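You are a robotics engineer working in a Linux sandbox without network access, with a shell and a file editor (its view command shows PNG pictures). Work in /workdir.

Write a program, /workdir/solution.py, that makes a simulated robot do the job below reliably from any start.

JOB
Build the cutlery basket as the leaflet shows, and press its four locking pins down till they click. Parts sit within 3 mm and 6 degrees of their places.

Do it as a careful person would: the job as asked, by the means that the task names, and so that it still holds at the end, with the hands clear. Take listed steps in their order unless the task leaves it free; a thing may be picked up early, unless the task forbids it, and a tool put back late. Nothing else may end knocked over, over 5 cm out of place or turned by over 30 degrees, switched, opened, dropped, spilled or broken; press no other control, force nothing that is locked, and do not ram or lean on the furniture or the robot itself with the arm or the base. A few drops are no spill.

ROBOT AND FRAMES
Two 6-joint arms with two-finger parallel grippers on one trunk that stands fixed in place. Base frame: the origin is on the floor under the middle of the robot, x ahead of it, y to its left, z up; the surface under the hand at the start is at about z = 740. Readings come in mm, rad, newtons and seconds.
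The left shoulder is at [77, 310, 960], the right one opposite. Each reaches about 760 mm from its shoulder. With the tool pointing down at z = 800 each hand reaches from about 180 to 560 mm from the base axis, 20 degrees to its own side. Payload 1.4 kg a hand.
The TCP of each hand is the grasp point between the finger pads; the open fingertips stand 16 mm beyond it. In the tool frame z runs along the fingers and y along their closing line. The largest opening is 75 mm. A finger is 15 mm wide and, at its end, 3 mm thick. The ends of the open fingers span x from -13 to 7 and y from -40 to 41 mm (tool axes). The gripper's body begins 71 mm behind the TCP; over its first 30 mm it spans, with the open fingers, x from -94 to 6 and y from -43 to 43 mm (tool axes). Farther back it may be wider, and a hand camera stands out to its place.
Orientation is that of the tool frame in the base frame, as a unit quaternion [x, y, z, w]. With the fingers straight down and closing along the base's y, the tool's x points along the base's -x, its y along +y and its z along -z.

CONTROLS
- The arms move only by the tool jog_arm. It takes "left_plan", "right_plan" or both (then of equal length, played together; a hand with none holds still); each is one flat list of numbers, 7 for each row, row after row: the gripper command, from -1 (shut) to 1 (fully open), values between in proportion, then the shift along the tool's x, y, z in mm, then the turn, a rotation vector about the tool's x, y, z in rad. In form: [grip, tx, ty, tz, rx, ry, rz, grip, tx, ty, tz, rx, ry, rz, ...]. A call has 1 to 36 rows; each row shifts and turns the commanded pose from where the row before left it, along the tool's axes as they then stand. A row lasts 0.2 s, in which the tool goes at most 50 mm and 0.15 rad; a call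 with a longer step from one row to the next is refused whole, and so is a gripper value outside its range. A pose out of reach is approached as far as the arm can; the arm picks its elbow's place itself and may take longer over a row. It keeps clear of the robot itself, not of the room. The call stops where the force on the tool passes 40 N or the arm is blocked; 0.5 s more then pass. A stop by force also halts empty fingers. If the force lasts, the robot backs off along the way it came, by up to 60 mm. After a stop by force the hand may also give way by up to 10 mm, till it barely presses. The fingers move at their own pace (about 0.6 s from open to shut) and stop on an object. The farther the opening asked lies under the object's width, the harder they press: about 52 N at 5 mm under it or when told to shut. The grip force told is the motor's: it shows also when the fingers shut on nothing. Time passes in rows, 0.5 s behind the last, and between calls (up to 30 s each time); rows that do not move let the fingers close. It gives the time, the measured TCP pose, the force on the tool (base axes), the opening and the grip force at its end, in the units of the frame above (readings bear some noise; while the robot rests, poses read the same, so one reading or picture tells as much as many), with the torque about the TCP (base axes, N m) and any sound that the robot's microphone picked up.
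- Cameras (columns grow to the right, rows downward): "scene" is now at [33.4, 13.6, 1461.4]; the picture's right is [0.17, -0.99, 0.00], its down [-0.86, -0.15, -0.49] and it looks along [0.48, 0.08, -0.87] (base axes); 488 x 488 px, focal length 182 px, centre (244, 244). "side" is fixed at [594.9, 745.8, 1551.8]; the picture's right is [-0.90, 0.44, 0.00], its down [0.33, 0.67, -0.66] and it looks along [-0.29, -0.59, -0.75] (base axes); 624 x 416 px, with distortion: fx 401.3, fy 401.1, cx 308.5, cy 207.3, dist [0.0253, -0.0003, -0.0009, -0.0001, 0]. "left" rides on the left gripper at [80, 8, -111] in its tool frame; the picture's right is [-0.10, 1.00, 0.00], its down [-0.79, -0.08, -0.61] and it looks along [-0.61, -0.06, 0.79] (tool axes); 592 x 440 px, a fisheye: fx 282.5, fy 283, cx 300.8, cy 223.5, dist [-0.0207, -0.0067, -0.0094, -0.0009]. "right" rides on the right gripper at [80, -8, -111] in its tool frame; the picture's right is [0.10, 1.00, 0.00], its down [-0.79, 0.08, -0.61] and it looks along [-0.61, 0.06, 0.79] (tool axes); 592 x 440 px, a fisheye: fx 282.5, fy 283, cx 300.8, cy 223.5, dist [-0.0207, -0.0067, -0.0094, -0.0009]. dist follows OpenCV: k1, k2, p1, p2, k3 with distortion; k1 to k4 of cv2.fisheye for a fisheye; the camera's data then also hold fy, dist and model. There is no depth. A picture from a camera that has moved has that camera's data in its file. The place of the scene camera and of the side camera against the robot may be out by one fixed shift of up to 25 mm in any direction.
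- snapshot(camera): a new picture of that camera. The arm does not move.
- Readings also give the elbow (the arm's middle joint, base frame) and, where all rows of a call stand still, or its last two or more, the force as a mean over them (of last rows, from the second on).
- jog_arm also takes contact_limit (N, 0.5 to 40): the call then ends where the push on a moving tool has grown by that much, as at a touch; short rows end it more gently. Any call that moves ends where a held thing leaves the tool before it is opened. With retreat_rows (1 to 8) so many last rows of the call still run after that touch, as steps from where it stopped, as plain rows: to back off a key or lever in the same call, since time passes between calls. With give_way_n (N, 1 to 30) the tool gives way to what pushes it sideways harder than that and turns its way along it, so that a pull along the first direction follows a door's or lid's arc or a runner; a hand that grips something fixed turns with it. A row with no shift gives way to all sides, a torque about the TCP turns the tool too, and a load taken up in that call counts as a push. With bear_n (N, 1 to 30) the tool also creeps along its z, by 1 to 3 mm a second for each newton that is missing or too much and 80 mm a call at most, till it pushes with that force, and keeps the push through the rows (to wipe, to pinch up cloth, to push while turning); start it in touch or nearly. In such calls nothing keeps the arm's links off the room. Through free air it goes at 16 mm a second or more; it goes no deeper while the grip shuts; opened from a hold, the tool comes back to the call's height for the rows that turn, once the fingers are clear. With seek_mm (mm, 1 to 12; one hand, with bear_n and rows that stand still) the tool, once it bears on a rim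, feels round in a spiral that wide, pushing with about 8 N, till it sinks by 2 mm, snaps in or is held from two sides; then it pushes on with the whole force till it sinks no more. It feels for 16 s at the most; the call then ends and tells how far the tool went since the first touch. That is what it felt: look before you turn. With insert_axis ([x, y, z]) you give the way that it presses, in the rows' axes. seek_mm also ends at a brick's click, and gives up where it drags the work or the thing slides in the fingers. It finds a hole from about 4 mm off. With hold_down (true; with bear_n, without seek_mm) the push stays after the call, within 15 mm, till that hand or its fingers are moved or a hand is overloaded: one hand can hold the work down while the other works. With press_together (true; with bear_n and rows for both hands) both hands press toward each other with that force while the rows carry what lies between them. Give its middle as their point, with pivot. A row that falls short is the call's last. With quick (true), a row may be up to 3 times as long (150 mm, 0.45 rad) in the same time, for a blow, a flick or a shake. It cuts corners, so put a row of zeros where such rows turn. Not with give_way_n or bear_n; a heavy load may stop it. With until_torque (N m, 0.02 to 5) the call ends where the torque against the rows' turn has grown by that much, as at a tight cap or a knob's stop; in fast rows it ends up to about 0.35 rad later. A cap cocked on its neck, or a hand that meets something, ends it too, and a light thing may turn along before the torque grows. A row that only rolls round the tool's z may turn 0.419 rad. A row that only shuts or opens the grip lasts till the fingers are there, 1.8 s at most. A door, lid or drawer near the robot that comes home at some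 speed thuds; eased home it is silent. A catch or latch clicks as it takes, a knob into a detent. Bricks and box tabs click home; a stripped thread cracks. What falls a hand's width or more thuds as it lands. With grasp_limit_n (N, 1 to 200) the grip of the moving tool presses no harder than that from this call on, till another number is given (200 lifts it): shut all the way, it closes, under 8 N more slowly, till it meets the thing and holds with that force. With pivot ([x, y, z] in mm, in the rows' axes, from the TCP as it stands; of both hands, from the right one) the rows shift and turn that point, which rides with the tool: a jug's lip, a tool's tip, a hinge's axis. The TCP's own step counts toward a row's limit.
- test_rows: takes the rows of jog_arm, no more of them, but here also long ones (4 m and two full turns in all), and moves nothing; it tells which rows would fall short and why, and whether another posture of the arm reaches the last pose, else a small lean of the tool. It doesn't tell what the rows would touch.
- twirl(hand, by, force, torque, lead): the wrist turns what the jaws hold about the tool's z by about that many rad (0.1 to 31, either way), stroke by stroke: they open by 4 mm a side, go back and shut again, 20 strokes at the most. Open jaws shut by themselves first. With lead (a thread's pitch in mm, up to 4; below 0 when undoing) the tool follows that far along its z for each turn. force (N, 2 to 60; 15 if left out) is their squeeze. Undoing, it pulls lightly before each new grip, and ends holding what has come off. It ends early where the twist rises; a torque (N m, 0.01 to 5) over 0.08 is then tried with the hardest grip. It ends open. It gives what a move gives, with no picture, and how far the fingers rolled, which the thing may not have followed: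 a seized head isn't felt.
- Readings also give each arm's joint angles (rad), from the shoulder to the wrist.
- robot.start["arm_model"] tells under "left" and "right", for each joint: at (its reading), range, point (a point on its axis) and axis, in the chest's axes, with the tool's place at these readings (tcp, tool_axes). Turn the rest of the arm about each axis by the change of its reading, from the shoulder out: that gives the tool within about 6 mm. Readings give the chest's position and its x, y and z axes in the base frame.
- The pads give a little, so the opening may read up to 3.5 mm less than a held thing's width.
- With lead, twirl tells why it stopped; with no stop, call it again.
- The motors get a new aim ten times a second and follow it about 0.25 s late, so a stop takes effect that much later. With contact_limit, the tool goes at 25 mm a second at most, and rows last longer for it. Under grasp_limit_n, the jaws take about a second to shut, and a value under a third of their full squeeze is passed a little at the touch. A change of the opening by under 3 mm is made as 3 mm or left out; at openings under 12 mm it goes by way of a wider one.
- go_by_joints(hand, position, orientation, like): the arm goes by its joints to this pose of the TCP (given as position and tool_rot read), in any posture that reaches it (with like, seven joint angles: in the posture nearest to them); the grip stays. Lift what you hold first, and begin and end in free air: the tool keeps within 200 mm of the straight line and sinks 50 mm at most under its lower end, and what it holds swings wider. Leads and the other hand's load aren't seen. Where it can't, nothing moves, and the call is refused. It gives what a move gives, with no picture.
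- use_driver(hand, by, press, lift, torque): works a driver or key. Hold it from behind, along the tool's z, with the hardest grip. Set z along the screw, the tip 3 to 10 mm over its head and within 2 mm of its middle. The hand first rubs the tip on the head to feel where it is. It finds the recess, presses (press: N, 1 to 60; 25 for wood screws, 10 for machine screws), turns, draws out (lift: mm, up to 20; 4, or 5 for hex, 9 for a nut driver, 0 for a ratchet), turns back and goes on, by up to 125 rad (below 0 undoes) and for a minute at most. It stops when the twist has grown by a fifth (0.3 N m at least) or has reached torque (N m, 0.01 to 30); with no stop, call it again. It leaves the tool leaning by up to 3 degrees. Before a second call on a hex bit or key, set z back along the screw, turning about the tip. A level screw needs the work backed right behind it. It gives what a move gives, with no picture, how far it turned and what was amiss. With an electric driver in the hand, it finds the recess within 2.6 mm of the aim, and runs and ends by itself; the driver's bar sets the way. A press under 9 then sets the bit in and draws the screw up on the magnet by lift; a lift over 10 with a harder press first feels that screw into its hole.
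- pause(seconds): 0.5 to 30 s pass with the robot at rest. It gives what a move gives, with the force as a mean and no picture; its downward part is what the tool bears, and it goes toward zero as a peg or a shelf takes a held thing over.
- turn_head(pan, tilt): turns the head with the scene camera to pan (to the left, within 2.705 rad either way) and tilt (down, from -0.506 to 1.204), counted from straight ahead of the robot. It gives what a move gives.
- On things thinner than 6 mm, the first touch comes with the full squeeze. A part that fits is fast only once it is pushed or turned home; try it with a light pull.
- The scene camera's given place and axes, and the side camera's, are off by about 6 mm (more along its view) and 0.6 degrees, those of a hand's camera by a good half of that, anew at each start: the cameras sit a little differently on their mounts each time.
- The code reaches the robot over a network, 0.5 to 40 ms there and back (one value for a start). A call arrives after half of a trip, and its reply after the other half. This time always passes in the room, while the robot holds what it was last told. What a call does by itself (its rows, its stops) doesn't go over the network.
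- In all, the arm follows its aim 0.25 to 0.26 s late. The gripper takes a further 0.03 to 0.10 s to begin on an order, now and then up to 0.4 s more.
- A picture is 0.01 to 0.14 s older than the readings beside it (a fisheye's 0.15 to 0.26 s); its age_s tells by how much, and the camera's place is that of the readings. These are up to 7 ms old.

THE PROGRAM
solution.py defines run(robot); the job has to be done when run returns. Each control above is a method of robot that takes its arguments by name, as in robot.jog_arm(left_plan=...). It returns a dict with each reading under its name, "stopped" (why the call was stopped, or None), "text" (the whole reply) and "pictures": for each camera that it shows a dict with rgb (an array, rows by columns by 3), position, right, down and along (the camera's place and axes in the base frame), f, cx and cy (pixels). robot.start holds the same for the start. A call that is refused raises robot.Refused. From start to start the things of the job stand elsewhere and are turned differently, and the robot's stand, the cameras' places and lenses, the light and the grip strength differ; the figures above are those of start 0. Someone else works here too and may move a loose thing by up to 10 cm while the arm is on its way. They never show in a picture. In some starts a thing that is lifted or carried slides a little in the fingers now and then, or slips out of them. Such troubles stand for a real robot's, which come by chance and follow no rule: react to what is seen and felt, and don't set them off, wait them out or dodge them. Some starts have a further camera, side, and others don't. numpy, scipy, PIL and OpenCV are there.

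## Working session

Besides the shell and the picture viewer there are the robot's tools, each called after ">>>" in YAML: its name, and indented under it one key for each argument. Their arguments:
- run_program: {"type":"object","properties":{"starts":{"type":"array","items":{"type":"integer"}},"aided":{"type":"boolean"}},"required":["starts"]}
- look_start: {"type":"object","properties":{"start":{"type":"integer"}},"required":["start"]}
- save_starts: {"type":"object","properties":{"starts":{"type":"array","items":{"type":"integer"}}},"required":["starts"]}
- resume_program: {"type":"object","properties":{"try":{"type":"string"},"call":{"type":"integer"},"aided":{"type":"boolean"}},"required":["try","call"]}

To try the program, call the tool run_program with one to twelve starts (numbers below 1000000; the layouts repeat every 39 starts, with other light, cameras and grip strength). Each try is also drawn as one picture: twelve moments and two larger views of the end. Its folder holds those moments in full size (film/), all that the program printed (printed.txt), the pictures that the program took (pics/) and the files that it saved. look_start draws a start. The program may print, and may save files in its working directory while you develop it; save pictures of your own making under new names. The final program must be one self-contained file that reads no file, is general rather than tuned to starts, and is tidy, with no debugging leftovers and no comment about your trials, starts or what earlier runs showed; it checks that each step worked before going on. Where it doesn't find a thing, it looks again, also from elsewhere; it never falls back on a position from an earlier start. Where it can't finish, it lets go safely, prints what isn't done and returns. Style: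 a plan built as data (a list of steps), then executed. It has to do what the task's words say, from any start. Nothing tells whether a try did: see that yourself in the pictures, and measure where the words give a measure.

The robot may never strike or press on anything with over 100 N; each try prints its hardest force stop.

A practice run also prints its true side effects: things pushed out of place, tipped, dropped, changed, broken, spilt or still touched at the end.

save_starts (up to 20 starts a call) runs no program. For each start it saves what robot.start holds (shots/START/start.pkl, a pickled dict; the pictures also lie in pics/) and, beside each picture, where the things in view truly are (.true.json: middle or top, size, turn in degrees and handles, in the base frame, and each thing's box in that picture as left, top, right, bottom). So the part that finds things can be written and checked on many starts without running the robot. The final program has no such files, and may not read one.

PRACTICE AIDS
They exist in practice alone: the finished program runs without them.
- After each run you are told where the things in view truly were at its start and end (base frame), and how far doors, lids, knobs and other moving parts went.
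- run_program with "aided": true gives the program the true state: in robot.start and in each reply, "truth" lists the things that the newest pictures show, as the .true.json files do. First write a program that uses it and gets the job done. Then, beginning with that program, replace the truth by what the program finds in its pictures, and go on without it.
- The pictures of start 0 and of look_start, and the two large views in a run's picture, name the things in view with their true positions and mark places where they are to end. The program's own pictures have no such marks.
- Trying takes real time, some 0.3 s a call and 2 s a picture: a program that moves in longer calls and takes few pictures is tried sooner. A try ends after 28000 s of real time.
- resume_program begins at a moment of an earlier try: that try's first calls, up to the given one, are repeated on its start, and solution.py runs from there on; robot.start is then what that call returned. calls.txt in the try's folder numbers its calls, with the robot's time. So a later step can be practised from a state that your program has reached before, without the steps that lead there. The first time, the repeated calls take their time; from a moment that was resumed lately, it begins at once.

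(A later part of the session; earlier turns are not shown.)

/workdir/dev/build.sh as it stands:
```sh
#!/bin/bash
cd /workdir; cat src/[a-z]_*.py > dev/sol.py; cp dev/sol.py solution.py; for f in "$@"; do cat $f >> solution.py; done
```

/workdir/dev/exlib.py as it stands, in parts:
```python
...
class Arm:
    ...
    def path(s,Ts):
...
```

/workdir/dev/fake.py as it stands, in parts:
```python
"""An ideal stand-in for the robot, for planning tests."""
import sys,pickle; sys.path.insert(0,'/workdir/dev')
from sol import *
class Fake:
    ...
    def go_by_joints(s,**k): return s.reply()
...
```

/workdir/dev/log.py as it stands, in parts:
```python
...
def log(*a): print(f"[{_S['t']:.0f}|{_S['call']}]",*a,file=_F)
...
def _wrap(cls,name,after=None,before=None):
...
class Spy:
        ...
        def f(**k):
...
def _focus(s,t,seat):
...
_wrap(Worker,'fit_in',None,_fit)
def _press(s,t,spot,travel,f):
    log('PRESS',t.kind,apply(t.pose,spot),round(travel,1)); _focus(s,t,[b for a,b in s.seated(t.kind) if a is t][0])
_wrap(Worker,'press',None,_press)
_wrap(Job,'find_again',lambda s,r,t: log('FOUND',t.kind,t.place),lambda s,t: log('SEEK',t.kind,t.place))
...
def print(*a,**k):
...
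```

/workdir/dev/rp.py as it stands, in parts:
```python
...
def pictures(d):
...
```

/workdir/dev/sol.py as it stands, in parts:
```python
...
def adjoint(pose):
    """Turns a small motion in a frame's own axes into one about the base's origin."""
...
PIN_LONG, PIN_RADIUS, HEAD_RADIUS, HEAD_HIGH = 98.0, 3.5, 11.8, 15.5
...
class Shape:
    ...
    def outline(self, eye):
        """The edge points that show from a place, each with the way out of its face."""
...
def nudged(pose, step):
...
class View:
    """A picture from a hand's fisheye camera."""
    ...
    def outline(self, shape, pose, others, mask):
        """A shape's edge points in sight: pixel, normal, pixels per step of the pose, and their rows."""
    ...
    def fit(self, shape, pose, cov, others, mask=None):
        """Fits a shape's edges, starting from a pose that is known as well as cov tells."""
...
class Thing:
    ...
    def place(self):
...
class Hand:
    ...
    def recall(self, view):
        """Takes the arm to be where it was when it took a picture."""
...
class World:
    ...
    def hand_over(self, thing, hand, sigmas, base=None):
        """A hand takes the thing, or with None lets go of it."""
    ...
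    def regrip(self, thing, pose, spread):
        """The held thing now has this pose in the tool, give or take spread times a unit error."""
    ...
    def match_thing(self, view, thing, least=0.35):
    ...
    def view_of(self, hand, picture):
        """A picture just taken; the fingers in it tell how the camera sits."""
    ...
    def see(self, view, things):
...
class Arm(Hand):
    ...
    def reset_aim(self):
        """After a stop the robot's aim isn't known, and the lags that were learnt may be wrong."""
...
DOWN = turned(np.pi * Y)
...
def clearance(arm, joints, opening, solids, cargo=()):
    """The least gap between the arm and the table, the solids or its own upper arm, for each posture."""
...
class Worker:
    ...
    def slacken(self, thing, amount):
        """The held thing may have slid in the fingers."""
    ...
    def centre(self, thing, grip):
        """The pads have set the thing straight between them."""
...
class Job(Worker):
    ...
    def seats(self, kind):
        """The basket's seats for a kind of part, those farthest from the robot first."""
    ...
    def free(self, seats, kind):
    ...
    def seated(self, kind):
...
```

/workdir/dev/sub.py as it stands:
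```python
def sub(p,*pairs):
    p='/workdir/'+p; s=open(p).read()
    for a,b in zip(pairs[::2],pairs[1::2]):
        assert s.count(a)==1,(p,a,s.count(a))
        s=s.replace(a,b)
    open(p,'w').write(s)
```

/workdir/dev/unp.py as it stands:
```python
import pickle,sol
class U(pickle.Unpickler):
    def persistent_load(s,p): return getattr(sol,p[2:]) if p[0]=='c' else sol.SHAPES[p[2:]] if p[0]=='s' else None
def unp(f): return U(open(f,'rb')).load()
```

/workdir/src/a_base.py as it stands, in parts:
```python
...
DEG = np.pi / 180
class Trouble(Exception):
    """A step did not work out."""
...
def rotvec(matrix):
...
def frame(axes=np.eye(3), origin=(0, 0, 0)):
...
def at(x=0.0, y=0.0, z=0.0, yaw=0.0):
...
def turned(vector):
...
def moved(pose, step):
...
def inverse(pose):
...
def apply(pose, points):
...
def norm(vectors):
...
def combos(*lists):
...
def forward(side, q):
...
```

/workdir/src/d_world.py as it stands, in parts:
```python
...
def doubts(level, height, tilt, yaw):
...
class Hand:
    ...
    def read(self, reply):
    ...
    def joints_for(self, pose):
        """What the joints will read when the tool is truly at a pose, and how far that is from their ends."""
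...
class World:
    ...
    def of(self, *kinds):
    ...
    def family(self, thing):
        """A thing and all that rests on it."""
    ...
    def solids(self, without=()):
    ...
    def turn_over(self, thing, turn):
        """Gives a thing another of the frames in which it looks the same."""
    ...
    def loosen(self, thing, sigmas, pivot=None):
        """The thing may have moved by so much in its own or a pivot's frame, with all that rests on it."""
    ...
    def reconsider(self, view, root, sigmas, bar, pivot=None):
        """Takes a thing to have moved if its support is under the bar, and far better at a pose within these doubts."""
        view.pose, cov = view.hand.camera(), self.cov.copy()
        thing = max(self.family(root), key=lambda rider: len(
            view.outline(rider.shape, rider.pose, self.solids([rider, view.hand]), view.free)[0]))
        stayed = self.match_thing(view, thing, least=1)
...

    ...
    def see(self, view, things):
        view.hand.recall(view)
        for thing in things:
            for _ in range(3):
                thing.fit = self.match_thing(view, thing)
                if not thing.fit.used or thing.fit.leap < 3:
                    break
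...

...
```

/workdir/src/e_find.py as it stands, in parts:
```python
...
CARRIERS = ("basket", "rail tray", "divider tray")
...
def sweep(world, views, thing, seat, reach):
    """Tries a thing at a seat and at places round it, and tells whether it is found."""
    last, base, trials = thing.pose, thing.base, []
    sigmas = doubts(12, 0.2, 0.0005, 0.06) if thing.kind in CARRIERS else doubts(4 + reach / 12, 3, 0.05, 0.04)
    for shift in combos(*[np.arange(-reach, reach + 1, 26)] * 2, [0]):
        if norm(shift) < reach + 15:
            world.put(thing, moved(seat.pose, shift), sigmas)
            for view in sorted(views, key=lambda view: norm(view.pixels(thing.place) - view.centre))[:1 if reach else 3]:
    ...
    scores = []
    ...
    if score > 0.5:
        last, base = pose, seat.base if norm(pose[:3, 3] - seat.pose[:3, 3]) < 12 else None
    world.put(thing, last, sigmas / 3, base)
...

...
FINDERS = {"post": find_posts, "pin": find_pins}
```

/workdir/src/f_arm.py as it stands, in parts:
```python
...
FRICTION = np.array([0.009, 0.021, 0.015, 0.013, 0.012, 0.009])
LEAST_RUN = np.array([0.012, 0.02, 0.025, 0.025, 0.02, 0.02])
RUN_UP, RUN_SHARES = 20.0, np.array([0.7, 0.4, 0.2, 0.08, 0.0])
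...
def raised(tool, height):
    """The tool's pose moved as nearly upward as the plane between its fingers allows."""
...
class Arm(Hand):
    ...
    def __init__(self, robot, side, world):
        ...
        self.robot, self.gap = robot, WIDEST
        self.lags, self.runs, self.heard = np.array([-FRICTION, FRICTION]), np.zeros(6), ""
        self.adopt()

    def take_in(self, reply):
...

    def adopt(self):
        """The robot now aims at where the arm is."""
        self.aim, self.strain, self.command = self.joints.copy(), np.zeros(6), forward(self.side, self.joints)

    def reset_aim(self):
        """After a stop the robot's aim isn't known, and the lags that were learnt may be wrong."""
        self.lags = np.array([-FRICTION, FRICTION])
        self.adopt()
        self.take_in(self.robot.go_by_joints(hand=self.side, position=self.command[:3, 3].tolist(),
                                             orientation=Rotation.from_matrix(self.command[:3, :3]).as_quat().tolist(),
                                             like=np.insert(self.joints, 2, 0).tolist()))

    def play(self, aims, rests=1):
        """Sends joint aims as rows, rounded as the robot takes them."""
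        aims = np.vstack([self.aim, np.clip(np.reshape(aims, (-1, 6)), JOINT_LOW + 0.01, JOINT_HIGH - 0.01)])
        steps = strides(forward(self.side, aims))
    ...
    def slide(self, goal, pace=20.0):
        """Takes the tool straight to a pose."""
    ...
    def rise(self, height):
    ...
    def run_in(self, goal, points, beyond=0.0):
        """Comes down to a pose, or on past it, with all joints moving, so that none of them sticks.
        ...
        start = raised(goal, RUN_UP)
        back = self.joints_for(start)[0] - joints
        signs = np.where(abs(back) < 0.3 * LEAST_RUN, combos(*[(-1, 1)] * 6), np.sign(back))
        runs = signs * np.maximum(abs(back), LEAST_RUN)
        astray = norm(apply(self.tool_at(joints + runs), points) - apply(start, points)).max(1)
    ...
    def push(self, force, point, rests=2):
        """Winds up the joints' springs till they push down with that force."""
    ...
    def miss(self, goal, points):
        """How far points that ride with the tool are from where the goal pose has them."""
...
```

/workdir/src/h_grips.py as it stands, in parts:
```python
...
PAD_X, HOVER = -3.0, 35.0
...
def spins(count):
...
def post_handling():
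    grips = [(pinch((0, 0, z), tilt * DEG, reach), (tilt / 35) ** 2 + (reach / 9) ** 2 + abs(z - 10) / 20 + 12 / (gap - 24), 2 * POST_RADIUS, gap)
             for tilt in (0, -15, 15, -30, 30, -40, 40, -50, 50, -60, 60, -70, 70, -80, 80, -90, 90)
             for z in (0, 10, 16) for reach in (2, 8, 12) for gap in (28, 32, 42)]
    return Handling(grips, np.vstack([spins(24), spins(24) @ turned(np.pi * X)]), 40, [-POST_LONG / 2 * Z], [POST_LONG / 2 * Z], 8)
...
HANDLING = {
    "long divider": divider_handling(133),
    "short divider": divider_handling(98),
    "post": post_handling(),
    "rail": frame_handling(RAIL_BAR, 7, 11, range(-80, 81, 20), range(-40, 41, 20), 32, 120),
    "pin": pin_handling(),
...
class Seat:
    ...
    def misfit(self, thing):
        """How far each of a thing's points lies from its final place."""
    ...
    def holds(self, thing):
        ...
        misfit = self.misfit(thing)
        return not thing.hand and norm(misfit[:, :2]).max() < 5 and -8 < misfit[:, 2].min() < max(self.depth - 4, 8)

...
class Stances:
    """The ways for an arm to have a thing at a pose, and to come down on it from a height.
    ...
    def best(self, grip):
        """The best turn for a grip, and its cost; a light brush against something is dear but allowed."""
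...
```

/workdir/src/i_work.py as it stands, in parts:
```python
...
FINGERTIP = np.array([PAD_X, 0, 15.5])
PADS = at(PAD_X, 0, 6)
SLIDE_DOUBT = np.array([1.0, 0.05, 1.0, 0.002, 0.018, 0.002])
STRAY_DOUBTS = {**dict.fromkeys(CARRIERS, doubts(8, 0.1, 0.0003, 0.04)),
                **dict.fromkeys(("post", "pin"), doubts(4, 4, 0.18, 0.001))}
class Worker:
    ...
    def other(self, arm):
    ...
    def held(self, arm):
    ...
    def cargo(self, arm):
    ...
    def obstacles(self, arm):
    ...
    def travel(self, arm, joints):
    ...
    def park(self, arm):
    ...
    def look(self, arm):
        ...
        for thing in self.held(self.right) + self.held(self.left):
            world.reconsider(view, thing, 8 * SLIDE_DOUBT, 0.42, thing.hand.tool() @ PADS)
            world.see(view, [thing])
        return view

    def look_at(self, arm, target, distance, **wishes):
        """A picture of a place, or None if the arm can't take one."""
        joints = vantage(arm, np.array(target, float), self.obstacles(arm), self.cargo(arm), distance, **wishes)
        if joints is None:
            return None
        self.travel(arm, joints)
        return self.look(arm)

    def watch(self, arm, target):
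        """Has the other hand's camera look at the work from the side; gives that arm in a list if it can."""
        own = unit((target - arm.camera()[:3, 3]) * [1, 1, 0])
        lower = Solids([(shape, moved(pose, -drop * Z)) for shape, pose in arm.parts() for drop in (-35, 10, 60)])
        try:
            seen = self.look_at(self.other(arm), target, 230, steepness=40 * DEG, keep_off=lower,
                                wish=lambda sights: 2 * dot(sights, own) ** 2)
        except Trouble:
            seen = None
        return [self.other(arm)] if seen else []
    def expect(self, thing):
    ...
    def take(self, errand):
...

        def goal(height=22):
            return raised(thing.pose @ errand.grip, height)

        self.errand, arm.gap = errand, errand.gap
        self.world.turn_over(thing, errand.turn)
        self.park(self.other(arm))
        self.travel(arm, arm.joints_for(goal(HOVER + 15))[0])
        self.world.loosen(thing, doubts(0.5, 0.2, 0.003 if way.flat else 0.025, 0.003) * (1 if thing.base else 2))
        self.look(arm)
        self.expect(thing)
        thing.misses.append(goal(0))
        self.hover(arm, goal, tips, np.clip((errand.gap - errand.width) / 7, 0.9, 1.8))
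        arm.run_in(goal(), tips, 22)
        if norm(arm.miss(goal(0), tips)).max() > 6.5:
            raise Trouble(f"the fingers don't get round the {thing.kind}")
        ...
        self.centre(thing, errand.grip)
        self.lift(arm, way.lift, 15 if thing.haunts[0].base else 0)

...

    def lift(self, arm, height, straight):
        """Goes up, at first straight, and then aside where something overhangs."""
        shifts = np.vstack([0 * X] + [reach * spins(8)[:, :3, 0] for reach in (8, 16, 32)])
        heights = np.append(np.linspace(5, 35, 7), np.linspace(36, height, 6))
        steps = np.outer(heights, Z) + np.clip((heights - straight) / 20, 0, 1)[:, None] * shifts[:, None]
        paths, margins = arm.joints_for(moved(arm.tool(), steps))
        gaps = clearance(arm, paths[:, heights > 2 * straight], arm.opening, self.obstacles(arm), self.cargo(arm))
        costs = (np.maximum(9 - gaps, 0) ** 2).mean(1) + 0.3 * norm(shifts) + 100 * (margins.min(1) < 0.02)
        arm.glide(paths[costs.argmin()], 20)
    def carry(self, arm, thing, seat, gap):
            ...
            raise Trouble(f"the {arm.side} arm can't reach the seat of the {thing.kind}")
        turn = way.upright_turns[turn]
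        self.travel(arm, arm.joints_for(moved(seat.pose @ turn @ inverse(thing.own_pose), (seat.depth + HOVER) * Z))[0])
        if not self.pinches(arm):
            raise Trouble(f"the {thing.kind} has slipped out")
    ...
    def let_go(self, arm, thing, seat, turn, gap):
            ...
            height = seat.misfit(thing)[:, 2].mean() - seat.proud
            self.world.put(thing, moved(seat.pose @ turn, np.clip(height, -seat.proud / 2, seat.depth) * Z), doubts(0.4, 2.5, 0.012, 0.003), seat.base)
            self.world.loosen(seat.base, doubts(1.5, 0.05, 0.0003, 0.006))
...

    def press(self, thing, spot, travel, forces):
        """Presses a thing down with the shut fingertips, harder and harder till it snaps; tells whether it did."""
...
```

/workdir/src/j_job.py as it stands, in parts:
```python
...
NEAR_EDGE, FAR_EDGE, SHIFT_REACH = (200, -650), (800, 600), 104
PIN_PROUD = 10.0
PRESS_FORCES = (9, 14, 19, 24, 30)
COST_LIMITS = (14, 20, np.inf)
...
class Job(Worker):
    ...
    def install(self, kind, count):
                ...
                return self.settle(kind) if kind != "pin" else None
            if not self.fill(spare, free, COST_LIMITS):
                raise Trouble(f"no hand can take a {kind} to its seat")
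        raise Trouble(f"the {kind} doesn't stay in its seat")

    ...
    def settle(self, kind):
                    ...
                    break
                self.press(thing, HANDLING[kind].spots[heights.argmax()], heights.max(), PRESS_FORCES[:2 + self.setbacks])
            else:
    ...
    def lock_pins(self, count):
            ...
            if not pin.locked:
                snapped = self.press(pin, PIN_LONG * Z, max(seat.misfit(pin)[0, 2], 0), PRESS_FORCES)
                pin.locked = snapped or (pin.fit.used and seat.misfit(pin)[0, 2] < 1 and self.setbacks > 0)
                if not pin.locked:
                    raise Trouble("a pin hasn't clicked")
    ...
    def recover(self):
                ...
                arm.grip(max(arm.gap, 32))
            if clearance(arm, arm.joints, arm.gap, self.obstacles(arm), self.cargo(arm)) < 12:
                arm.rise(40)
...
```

```bash
cd /workdir && cat > /tmp/e1.py <<'EOF'
import sys; sys.path.insert(0,'/workdir/dev')
from sub import sub
sub('src/f_arm.py',
'''        self.lags = np.array([-FRICTION, FRICTION])
        self.adopt()
        self.take_in(self.robot.go_by_joints(hand=self.side, position=self.command[:3, 3].tolist(),
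                                             orientation=Rotation.from_matrix(self.command[:3, :3]).as_quat().tolist(),
                                             like=np.insert(self.joints, 2, 0).tolist()))
''','''        self.lags = np.array([-FRICTION, FRICTION])
        for swing in (0, 0.06, 0.15):
            self.adopt(self.joints - swing * np.eye(6)[0])
            with contextlib.suppress(self.robot.Refused):
                return self.take_in(self.robot.go_by_joints(
                    hand=self.side, position=self.command[:3, 3].tolist(), like=np.insert(self.aim, 2, 0).tolist(),
                    orientation=Rotation.from_matrix(self.command[:3, :3]).as_quat().tolist()))
        self.adopt(self.joints)
''',
'''    def adopt(self):
        """The robot now aims at where the arm is."""
        self.aim, self.strain, self.command = self.joints.copy(), np.zeros(6), forward(self.side, self.joints)
''','''    def adopt(self, joints):
        """The robot now aims at these joint angles."""
        self.aim, self.strain, self.command = joints.copy(), np.zeros(6), forward(self.side, joints)
''',
'''np.zeros(6), ""
        self.adopt()
''','''np.zeros(6), ""
        self.adopt(self.joints)
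''',
'''                self.adopt()
                raise''','''                self.adopt(self.joints)
                raise''',
'''        back = self.joints_for(start)[0] - joints
        signs = np.where(abs(back) < 0.3 * LEAST_RUN, combos(*[(-1, 1)] * 6), np.sign(back))
''','''        back, signs = self.joints_for(start)[0] - joints, combos(*[(-1, 1)] * 6)
        for trend in (back, joints - self.joints_for(raised(goal, -RUN_UP))[0]):
            signs = np.where(abs(trend) < 0.25 * LEAST_RUN, signs, np.sign(trend))
''')
sub('src/h_grips.py',
'''for tilt in (0, -15, 15, -30, 30, -40, 40, -50, 50, -60, 60, -70, 70, -80, 80, -90, 90)
''','''for tilt in np.unique(np.outer((-1, 1), (0, 15, 30, 40, 50, 60, 65, 70, 75, 80, 85, 90)))
''',
'''-8 < misfit[:, 2].min() < max(self.depth - 4, 8)''','''-8 < misfit[:, 2].min() < self.proud + max(self.depth - 4, 8)''')
sub('src/d_world.py',
'''        thing = max(self.family(root), key=lambda rider: len(
''','''        witnesses = [rider for rider in self.family(root) if rider is root or "divider" in rider.kind]
        thing = max(witnesses, key=lambda rider: len(
''')
sub('src/e_find.py',
'''    """Tries a thing at a seat and at places round it, and tells whether it is found."""''',
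'''    """Tries a thing at all depths of a seat, or at places round it, and tells whether it is found."""''',
'''    for shift in combos(*[np.arange(-reach, reach + 1, 26)] * 2, [0]):
        if norm(shift) < reach + 15:
''','''    heights = [0] if reach else np.arange(-seat.proud, seat.depth + 1, 8)
    for shift in combos(*[np.arange(-reach, reach + 1, 26)] * 2, heights):
        if norm(shift[:2]) < reach + 15:
''',
'''norm(pose[:3, 3] - seat.pose[:3, 3]) < 12 else None''','''norm(pose[:2, 3] - seat.pose[:2, 3]) < 12 else None''')
sub('src/j_job.py',
'PIN_PROUD = 10.0','PIN_PROUD = 40.0',
'''            if not self.fill(spare, free, COST_LIMITS):
                raise''','''            if not self.fill(spare, free, COST_LIMITS):
                spare[self.setbacks % len(spare)].lost = True
                raise''',
'''arm.gap, self.obstacles(arm), self.cargo(arm)) < 12:''','''arm.gap, self.world.solids(self.arms + self.held(arm)), self.cargo(arm)) < 12:''',
'''                self.press(thing, HANDLING[kind].spots[heights.argmax()], heights.max(), PRESS_FORCES[:2 + self.setbacks])''',
'''                self.press(thing, seat, heights.argmax(), PRESS_FORCES[:2 + self.setbacks])''',
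'''                snapped = self.press(pin, PIN_LONG * Z, max(seat.misfit(pin)[0, 2], 0), PRESS_FORCES)
                pin.locked = snapped or (pin.fit.used and seat.misfit(pin)[0, 2] < 1 and self.setbacks > 0)
''','''                self.press(pin, seat, 0, PRESS_FORCES)
                pin.locked |= pin.fit.used and seat.misfit(pin)[0, 2] < 1 and self.setbacks > 0
''')
sub('src/i_work.py',
'''STRAY_DOUBTS = {**dict.fromkeys(CARRIERS, doubts(8, 0.1, 0.0003, 0.04)),''',
'''COCKED_DOUBT = np.array([4.0, 1.0, 4.0, 0.16, 0.22, 0.16])
STRAY_DOUBTS = {**dict.fromkeys((*CARRIERS, "rail"), doubts(8, 0.1, 0.0003, 0.04)),''',
'''        for thing in things:
            if not thing.base and thing.kind in STRAY_DOUBTS:
                world.reconsider(view, thing, STRAY_DOUBTS[thing.kind], 0.62)
''','''        rails = [rail for rail in world.of("rail") if rail in things and rail.base and rail.base.kind == "rail tray"]
        for thing in [thing for thing in things if not thing.base and thing.kind in STRAY_DOUBTS] + rails:
            world.reconsider(view, thing, STRAY_DOUBTS[thing.kind], 0.62)
''',
'''            world.reconsider(view, thing, 8 * SLIDE_DOUBT, 0.42, thing.hand.tool() @ PADS)
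''','''            world.reconsider(view, thing, 8 * SLIDE_DOUBT, 0.42, thing.hand.tool() @ PADS)
            if thing.kind in FINDERS and thing.hand is arm:
                world.reconsider(view, thing, COCKED_DOUBT, 0.33, arm.tool() @ PADS)
''',
'''        def goal(height=22):
            return raised(thing.pose @ errand.grip, height)

        self.errand, arm.gap = errand, errand.gap
        self.world.turn_over(thing, errand.turn)
''','''        def goal(height=22):
            """However a round thing is seen to lean between the fingers, the tool leans as planned."""
            tool = thing.pose @ errand.grip
            lean = 0 if way.flat else rotvec(tool[:3, :3].T @ planned[:3, :3])[1]
            return raised(tool @ PADS @ turned(lean * Y) @ inverse(PADS), height)

        self.errand, arm.gap = errand, errand.gap
        self.world.turn_over(thing, errand.turn)
        planned = thing.pose @ errand.grip
''',
'''0.9, 1.8))
        arm.run_in(goal(), tips, 22)''','''0.9, 1.8))
        self.expect(thing)
        arm.run_in(goal(), tips, 22)''',
'''self.lift(arm, way.lift, 15 if thing.haunts[0].base else 0)''','''self.lift(arm, way.lift, () if thing.haunts[0].base else (8, 16, 32))''',
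'''    def lift(self, arm, height, straight):
        """Goes up, at first straight, and then aside where something overhangs."""
        shifts = np.vstack([0 * X] + [reach * spins(8)[:, :3, 0] for reach in (8, 16, 32)])
        heights = np.append(np.linspace(5, 35, 7), np.linspace(36, height, 6))
        steps = np.outer(heights, Z) + np.clip((heights - straight) / 20, 0, 1)[:, None] * shifts[:, None]
        paths, margins = arm.joints_for(moved(arm.tool(), steps))
        gaps = clearance(arm, paths[:, heights > 2 * straight], arm.opening, self.obstacles(arm), self.cargo(arm))
''','''    def lift(self, arm, height, reaches):
        """Goes up, and aside by one of the reaches where something overhangs."""
        shifts = np.vstack([0 * X] + [reach * spins(8)[:, :3, 0] for reach in reaches])
        heights = np.append(np.linspace(5, 35, 7), np.linspace(36, height, 6))
        steps = np.outer(heights, Z) + np.minimum(heights / 20, 1)[:, None] * shifts[:, None]
        paths, margins = arm.joints_for(moved(arm.tool(), steps))
        gaps = clearance(arm, paths, arm.opening, self.obstacles(arm), self.cargo(arm))
''',
'''        turn = way.upright_turns[turn]
        self.travel(''','''        turn = way.upright_turns[turn]
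        self.park(self.other(arm))
        self.travel(''',
'''np.clip(height, -seat.proud / 2, seat.depth)''','''np.clip(height, -seat.proud, seat.depth)''')
s=open('src/i_work.py').read()
s=s[:s.index('    def press(self')]+'''    def press_stance(self, thing, place):
        """The arm and the tool's pose to press on a place, and the fingertips' corner that touches it."""
        tilts = np.array([0, -12, 12, -24, 24, -36, 36]) * DEG
        corners = FINGERTIP + np.outer(2 - 5 * np.sign(tilts), X)
        grips = turned(tilts[:, None] * Y) @ DOWN @ frame(origin=-corners)
        options = []
        for arm in self.arms:
            stances = Stances(arm, at(*place), spins(12), grips, 0 * tilts, HOVER, self.world.solids([*self.arms, thing]))
            for grip, corner in enumerate(corners):
                turn, cost = stances.best(grip)
                options.append((cost + 0.4 * grip, arm, stances.poses[grip, turn or 0], corner))
        cost, *stance = min(options, key=lambda option: option[0])
        if cost == np.inf:
            raise Trouble(f"no hand can press on the {thing.kind}")
        return stance

    def press(self, thing, seat, end, forces):
        """Presses one end of a thing down its seat with the shut fingertips, harder and harder till it snaps."""
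        spot = HANDLING[thing.kind].spots[end]
        arm, pose, tip = self.press_stance(thing, apply(thing.pose, spot))
        stance = moved(pose, -apply(thing.pose, spot))

        def goal(height):
            return moved(stance, apply(thing.pose, spot) + height * Z)

        self.park(self.other(arm))
        arm.gap = 40
        self.travel(arm, arm.joints_for(goal(HOVER))[0])
        self.look(arm)
        thing.haunts = [seat]
        self.expect(thing)
        arm.grip(0)
        for _ in range(3):
            arm.run_in(goal(8), tip[None])
            if norm(arm.miss(goal(8), tip)) < 2:
                break
        arm.run_in(goal(2), tip[None], 7)
        arm.heard, forces, sunk, travel = "", list(forces), 0.0, max(seat.misfit(thing)[end, 2], 0)
        while forces and "snap" not in arm.heard:
            arm.push(forces[0], tip, rests=0)
            arm.slide(goal(-min(sunk + 14, travel + 2)), 4)
            *aside, depth = arm.miss(goal(0), tip)
            if np.hypot(*aside) > 11 or depth > travel + 10:
                break
            forces, sunk = forces[int(depth < sunk + 3):], max(depth, sunk)
        thing.locked = "snap" in arm.heard
        thing.own_pose = moved(thing.pose, -(travel if thing.locked else min(sunk, travel)) * Z)
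        self.world.loosen(thing, doubts(0.3, 3, 0.005, 0.003))
        self.world.loosen(thing.root, doubts(1, 0.05, 0.0003, 0.004))
        arm.push(0, tip, rests=0)
        arm.rise(HOVER + travel - min(sunk, travel))
        arm.grip(40)
        self.look(arm)
        self.expect(thing)
        thing.haunts = []


'''
open('src/i_work.py','w').write(s)
EOF
python3 /tmp/e1.py; sed -n 1,112p src/a_base.py | grep -n "import\|^def \|^class" ; grep -n "def frame" -A8 src/a_base.py; grep -n "def turned" -A4 src/a_base.py
```

```text
7:import itertools
8:from dataclasses import dataclass
10:import cv2
11:import numpy as np
12:from scipy.spatial.transform import Rotation
19:class Trouble(Exception):
25:def rot(vector):
30:def rotvec(matrix):
34:def frame(axes=np.eye(3), origin=(0, 0, 0)):
41:def at(x=0.0, y=0.0, z=0.0, yaw=0.0):
45:def turned(vector):
49:def moved(pose, step):
53:def inverse(pose):
57:def apply(pose, points):
62:def yaw_of(pose):
66:def wrap(angle, period=2 * np.pi):
70:def norm(vectors):
74:def unit(vectors):
79:def dot(a, b):
83:def angle_between(a, b):
87:def along(axis, origin=(0, 0, 0)):
94:def adjoint(pose):
100:def between(a, b, shares):
106:def combos(*lists):
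34:def frame(axes=np.eye(3), origin=(0, 0, 0)):
35-    axes, origin = np.asarray(axes, float), np.asarray(origin, float)
36-    pose = np.zeros(np.broadcast_shapes(axes.shape[:-2], origin.shape[:-1]) + (4, 4))
37-    pose[..., :3, :3], pose[..., :3, 3], pose[..., 3, 3] = axes, origin, 1
38-    return pose
39-
40-
41-def at(x=0.0, y=0.0, z=0.0, yaw=0.0):
42-    return frame(rot(Z * yaw), (x, y, z))
45:def turned(vector):
46-    return frame(rot(vector))
47-
48-
49-def moved(pose, step):
```

```bash
cd /workdir && python3 - <<'EOF'
import sys; sys.path.insert(0,'/workdir/dev')
from sub import sub
sub('src/a_base.py','import itertools\n','import contextlib\nimport itertools\n')
sub('src/i_work.py','''        thing.locked = "snap" in arm.heard
        thing.own_pose = moved(thing.pose, -(travel if thing.locked else min(sunk, travel)) * Z)
''','''        thing.locked |= "snap" in arm.heard
        thing.own_pose = moved(thing.pose, -(travel if thing.locked else min(sunk, travel)) * Z)
''','arm.rise(HOVER + travel - min(sunk, travel))','arm.rise(HOVER + arm.miss(goal(0), tip)[2])')
sub('dev/log.py','''def _press(s,t,spot,travel,f):
    log('PRESS',t.kind,apply(t.pose,spot),round(travel,1)); _focus(s,t,[b for a,b in s.seated(t.kind) if a is t][0])
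''','''def _press(s,t,seat,end,f):
    log('PRESS',t.kind,t.place,round(seat.misfit(t)[end,2],1)); _focus(s,t,seat)
_wrap(Worker,'press_stance',lambda s,r,*a: log('  stance',r[0].side,r[1][:3,2].round(2).tolist(),r[2]))
''')
EOF
dev/build.sh dev/log.py; cd dev; cat > t27.py <<'EOF'
from rp import *
from unp import unp
np.set_printoptions(precision=2,suppress=True,linewidth=200)
d='019_start11'; pics=list(pictures(d))
for n in (149,151,155):
    J=unp(glob.glob(f'/workdir/runs/{d}/job*.pkl')[0]); w=J.world; e=J.errand; pin=e.thing; arm=J.right; pin.lost=False
    side,p=pics[n-1]; arm.opening=23.5
    class R:
        def snapshot(s,camera): return {'pictures':{camera:p}}
    J.robot=R(); w.hand_over(pin,arm,np.zeros(6)); pin.own_pose=inverse(e.grip); 
    arm.recall(type('V',(),{'told_pose':View(p).told_pose,'opening':23.5})()); J.centre(pin,e.grip); J.slacken(pin,1.5)
    was=pin.own_pose.copy(); t0=time.time(); J.look(arm); print(side,was[:3,3],pin.own_pose[:3,3],pin.fit.points,pin.fit.support,time.time()-t0)
EOF
python3 t27.py; python3 - <<'EOF'
from sol import *
from unp import unp
import time
np.set_printoptions(precision=2,suppress=True,linewidth=200)
for n in (475,481,485,497):
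    J=unp(f'/workdir/runs/019_start9/job{n}.pkl'); p=max(J.world.of('post'),key=lambda t:t.place[0]); p.misses=[]
    J.take=lambda e:(setattr(J,'errand',e),print(n,round(e.cost,1),(e.thing.pose@e.turn@e.grip)[:3,2],e.arm.joints_for(e.thing.pose@e.turn@e.grip)[0],clearance(e.arm,e.arm.joints_for(e.thing.pose@e.turn@e.grip)[0],e.gap,J.world.solids(J.arms)),e.seat.offset[:3,3],e.seat.toll,e.grip[:3,3]))
    J.deliver=lambda s:0; t0=time.time()
    print(J.fill([p],J.free(J.seats('post'),'post'),COST_LIMITS),time.time()-t0)
EOF
```

```text
right [42.    0.   83.94] [42.    0.   83.94] 72 0.2510596753767253 0.2724003791809082
right [42.    0.   83.94] [42.    0.   83.94] 69 0.2912422887061792 0.2437450885772705
right [42.    0.   83.94] [42.    0.   83.94] 56 0.2827329676817784 0.2528560161590576
475 16.4 [ 0.75  0.27 -0.61] [0.02 1.41 0.59 0.29 1.29 0.12] 1.9152202606201172 [-112.    62.    25.5] 2.2381166360401004 [11.3   0.    5.04]
True 8.306749820709229
481 13.9 [ 0.72  0.27 -0.64] [0.02 1.38 0.67 0.29 1.28 0.11] 1.5627803802490234 [-112.    62.    25.5] 2.237950254822582 [10.81  0.   22.  ]
True 7.8262715339660645
485 13.9 [ 0.72  0.27 -0.64] [0.02 1.37 0.67 0.29 1.28 0.11] 1.5627708435058594 [-112.    62.    25.5] 2.238051035776132 [10.81  0.   22.  ]
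True 7.860946178436279
497 13.7 [ 0.72  0.27 -0.64] [0.02 1.42 0.57 0.35 1.28 0.11] 3.6929054260253906 [-112.    62.    25.5] 2.237894893641844 [10.81  0.   16.  ]
True 6.810770034790039
```

```bash
cd /workdir/dev; cat >> t27.py <<'EOF'
    v=w.view_of(arm,p); ims=[]
    for sg in (COCKED_DOUBT,np.array([4,1,4,.25,.25,.25]),np.array([3,3,3,.25,.15,.25])):
        cov=w.cov.copy(); w.loosen(pin,sg,arm.tool()@PADS); f=w.match_thing(v,pin,least=1); w.cov=cov
        P=nudged(pin.own_pose,f.step); print('   ',f.points,round(f.support,2),P[:3,3],apply(P,90*Z))
        im=v.rgb[...,::-1].astype('u1').copy()
        for px in v.outline(pin.shape,arm.tool()@P,w.solids([pin,arm]),v.free)[0]: im[int(px[1]+.5),int(px[0]+.5)]=(0,255,0)
        ims.append(cv2.resize(im[60:260,220:370],None,fx=2.5,fy=2.5))
    if n==151: cv2.imwrite('/tmp/m.png',np.hstack(ims))
EOF
python3 t27.py
```

```text
right [42.    0.   83.94] [42.    0.   83.94] 72 0.2510596753767253 0.26095151901245117
    71 0.29 [ 29.83 -21.48  95.84] [ 1.45  0.47 13.3 ]
    75 0.58 [ 54.18 -25.99  77.22] [-0.45 -0.41 10.43]
    75 0.58 [ 53.57 -26.08  77.37] [-0.28 -0.29 10.03]
right [42.    0.   83.94] [42.    0.   83.94] 69 0.2912422887061792 0.25104618072509766
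    79 0.43 [ 61.54 -26.59  78.45] [ 1.2  -1.66 16.51]
    80 0.46 [ 62.37 -26.69  77.84] [ 0.59 -1.63 17.38]
    74 0.62 [ 44.17 -23.53  82.18] [-0.5   0.03  7.69]
right [42.    0.   83.94] [42.    0.   83.94] 56 0.2827329676817784 0.2559225559234619
    79 0.39 [ 55.02 -27.26  83.28] [ 1.86 -0.97 15.59]
    79 0.3 [ 58.76 -25.93  72.27] [-3.92 -2.51 12.07]
    79 0.3 [ 59.69 -27.35  71.85] [-2.74 -2.83 11.83]
```

View /tmp/m.png

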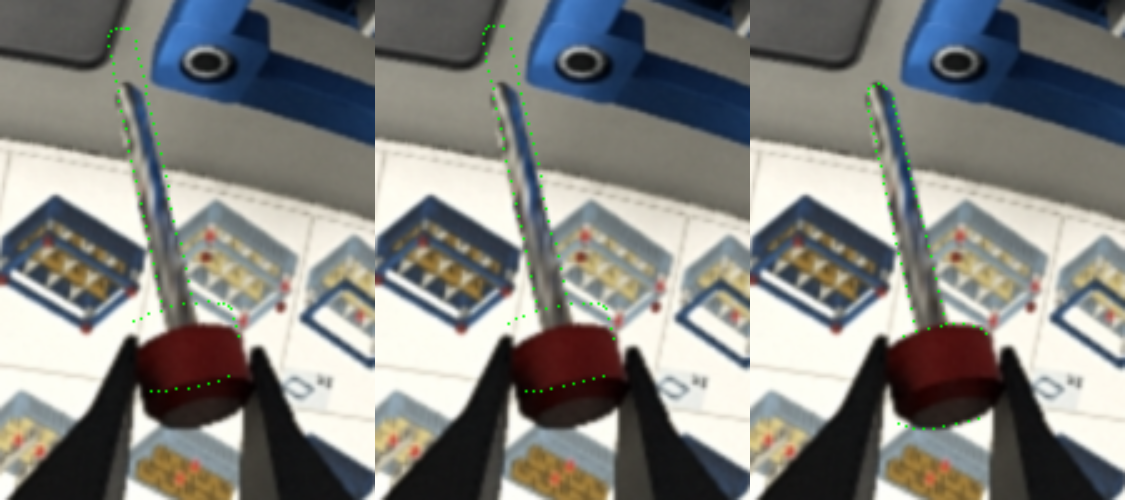

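```bash
cd /workdir && python3 - <<'EOF'
import sys; sys.path.insert(0,'/workdir/dev')
from sub import sub
sub('src/i_work.py','''COCKED_DOUBT = np.array([4.0, 1.0, 4.0, 0.16, 0.22, 0.16])
''','''COCKED_DOUBT = np.array([2.5, 0.7, 2.5, 0.05, 0.07, 0.05])
''',
'''            if thing.kind in FINDERS and thing.hand is arm:
                world.reconsider(view, thing, COCKED_DOUBT, 0.33, arm.tool() @ PADS)
            world.see(view, [thing])
        return view
''','''            world.see(view, [thing])
            if thing.kind in FINDERS and thing.hand is arm and thing.fit.points > 25 and thing.fit.support < 0.35:
                self.try_cocked(view, thing)
        return view

    def try_cocked(self, view, thing):
        """A round thing that doesn't show where it should may sit askew between the pads."""
        world, pose, cov = self.world, thing.own_pose, self.world.cov.copy()

        def backing(turn):
            cocked = PADS @ turned(turn) @ inverse(PADS) @ pose
            world.regrip(thing, cocked, adjoint(inverse(cocked) @ PADS) * COCKED_DOUBT)
            return world.backing([view], [thing]) - 0.15 * norm(turn)

        turns = combos(*[np.arange(-2, 3)] * 2) @ [0.14 * np.cross(Y, pose[:3, 2]), 0.2 * Y]
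        if backing(max(turns, key=backing)) > 0.4:
            world.see(view, [thing])
        else:
            thing.own_pose, world.cov = pose, cov
''')
EOF
dev/build.sh dev/log.py; cd dev; head -13 t27.py | grep -v "v=w.view_of" > t27b.py; python3 t27b.py; cd ..; grep -h "po\*:\|pi\*:" runs/019_*/log.txt | grep -o "p[oi]\*:[0-9]*/[0-9.]*" | awk -F'[:/]' '$2>25{n[$1]++; if($3<0.35) m[$1]++} END{for(k in n) print k,n[k],m[k]}'
```

```text
right [42.    0.   83.94] [ 10.   -14.13  93.58] 67 0.6924550792051603 0.48319196701049805
right [42.    0.   83.94] [ 35.3  -21.39  84.36] 71 0.6540501720668478 0.4722774028778076
right [42.    0.   83.94] [ 45.19 -23.58  81.28] 74 0.6367488124714422 0.4690587520599365
pi* 456 6
po* 383 1
```

```bash
cd /workdir && python3 - <<'EOF'
import sys; sys.path.insert(0,'/workdir/dev')
from sub import sub
sub('src/i_work.py',"thing.kind in FINDERS and thing.hand is arm and thing.fit.points","thing.kind in FINDERS and thing.fit.points","- 0.15 * norm(turn)","- 0.25 * norm(turn)")
EOF
dev/build.sh dev/log.py; cd dev; python3 t27b.py; python3 - <<'EOF'
from sol import *
from unp import unp
import fake,glob
np.set_printoptions(precision=2,suppress=True,linewidth=200)
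# dry run of press and take on the ideal robot
J=unp(sorted(glob.glob('/workdir/runs/019_start26/job*.pkl'))[0]); R=fake.Fake(26); J.robot=R
for a in J.arms:
    a.robot=R; R.T[a.side]=a.command.copy()
J.look=lambda a:None; J.expect=lambda t:None
for pin,seat in J.seated('pin'):
    J.press(pin,seat,0,PRESS_FORCES); print(seat.misfit(pin),R.t,J.press_stance(pin,apply(pin.pose,98*Z))[2])
J.right.reset_aim()
EOF
```

```text
right [42.    0.   83.94] [ 42.04 -23.08  81.72] 71 0.6421963569864674 0.47672438621520996
right [42.    0.   83.94] [ 44.38 -23.29  81.36] 73 0.6200240089585227 0.430070161819458
right [42.    0.   83.94] [ 40.23 -22.21  82.85] 71 0.6333147913664177 0.4240875244140625
[[ 0.67  0.23 -0.01]] 23.099999999999962 [ 4.   0.  15.5]
[[-0.23  0.49 27.6 ]] 52.50000000000014 [ 4.   0.  15.5]
[[0.01 0.01 0.  ]] 79.90000000000043 [ 4.   0.  15.5]
[[-0.51 -0.22 12.98]] 107.00000000000072 [-1.   0.  15.5]
```

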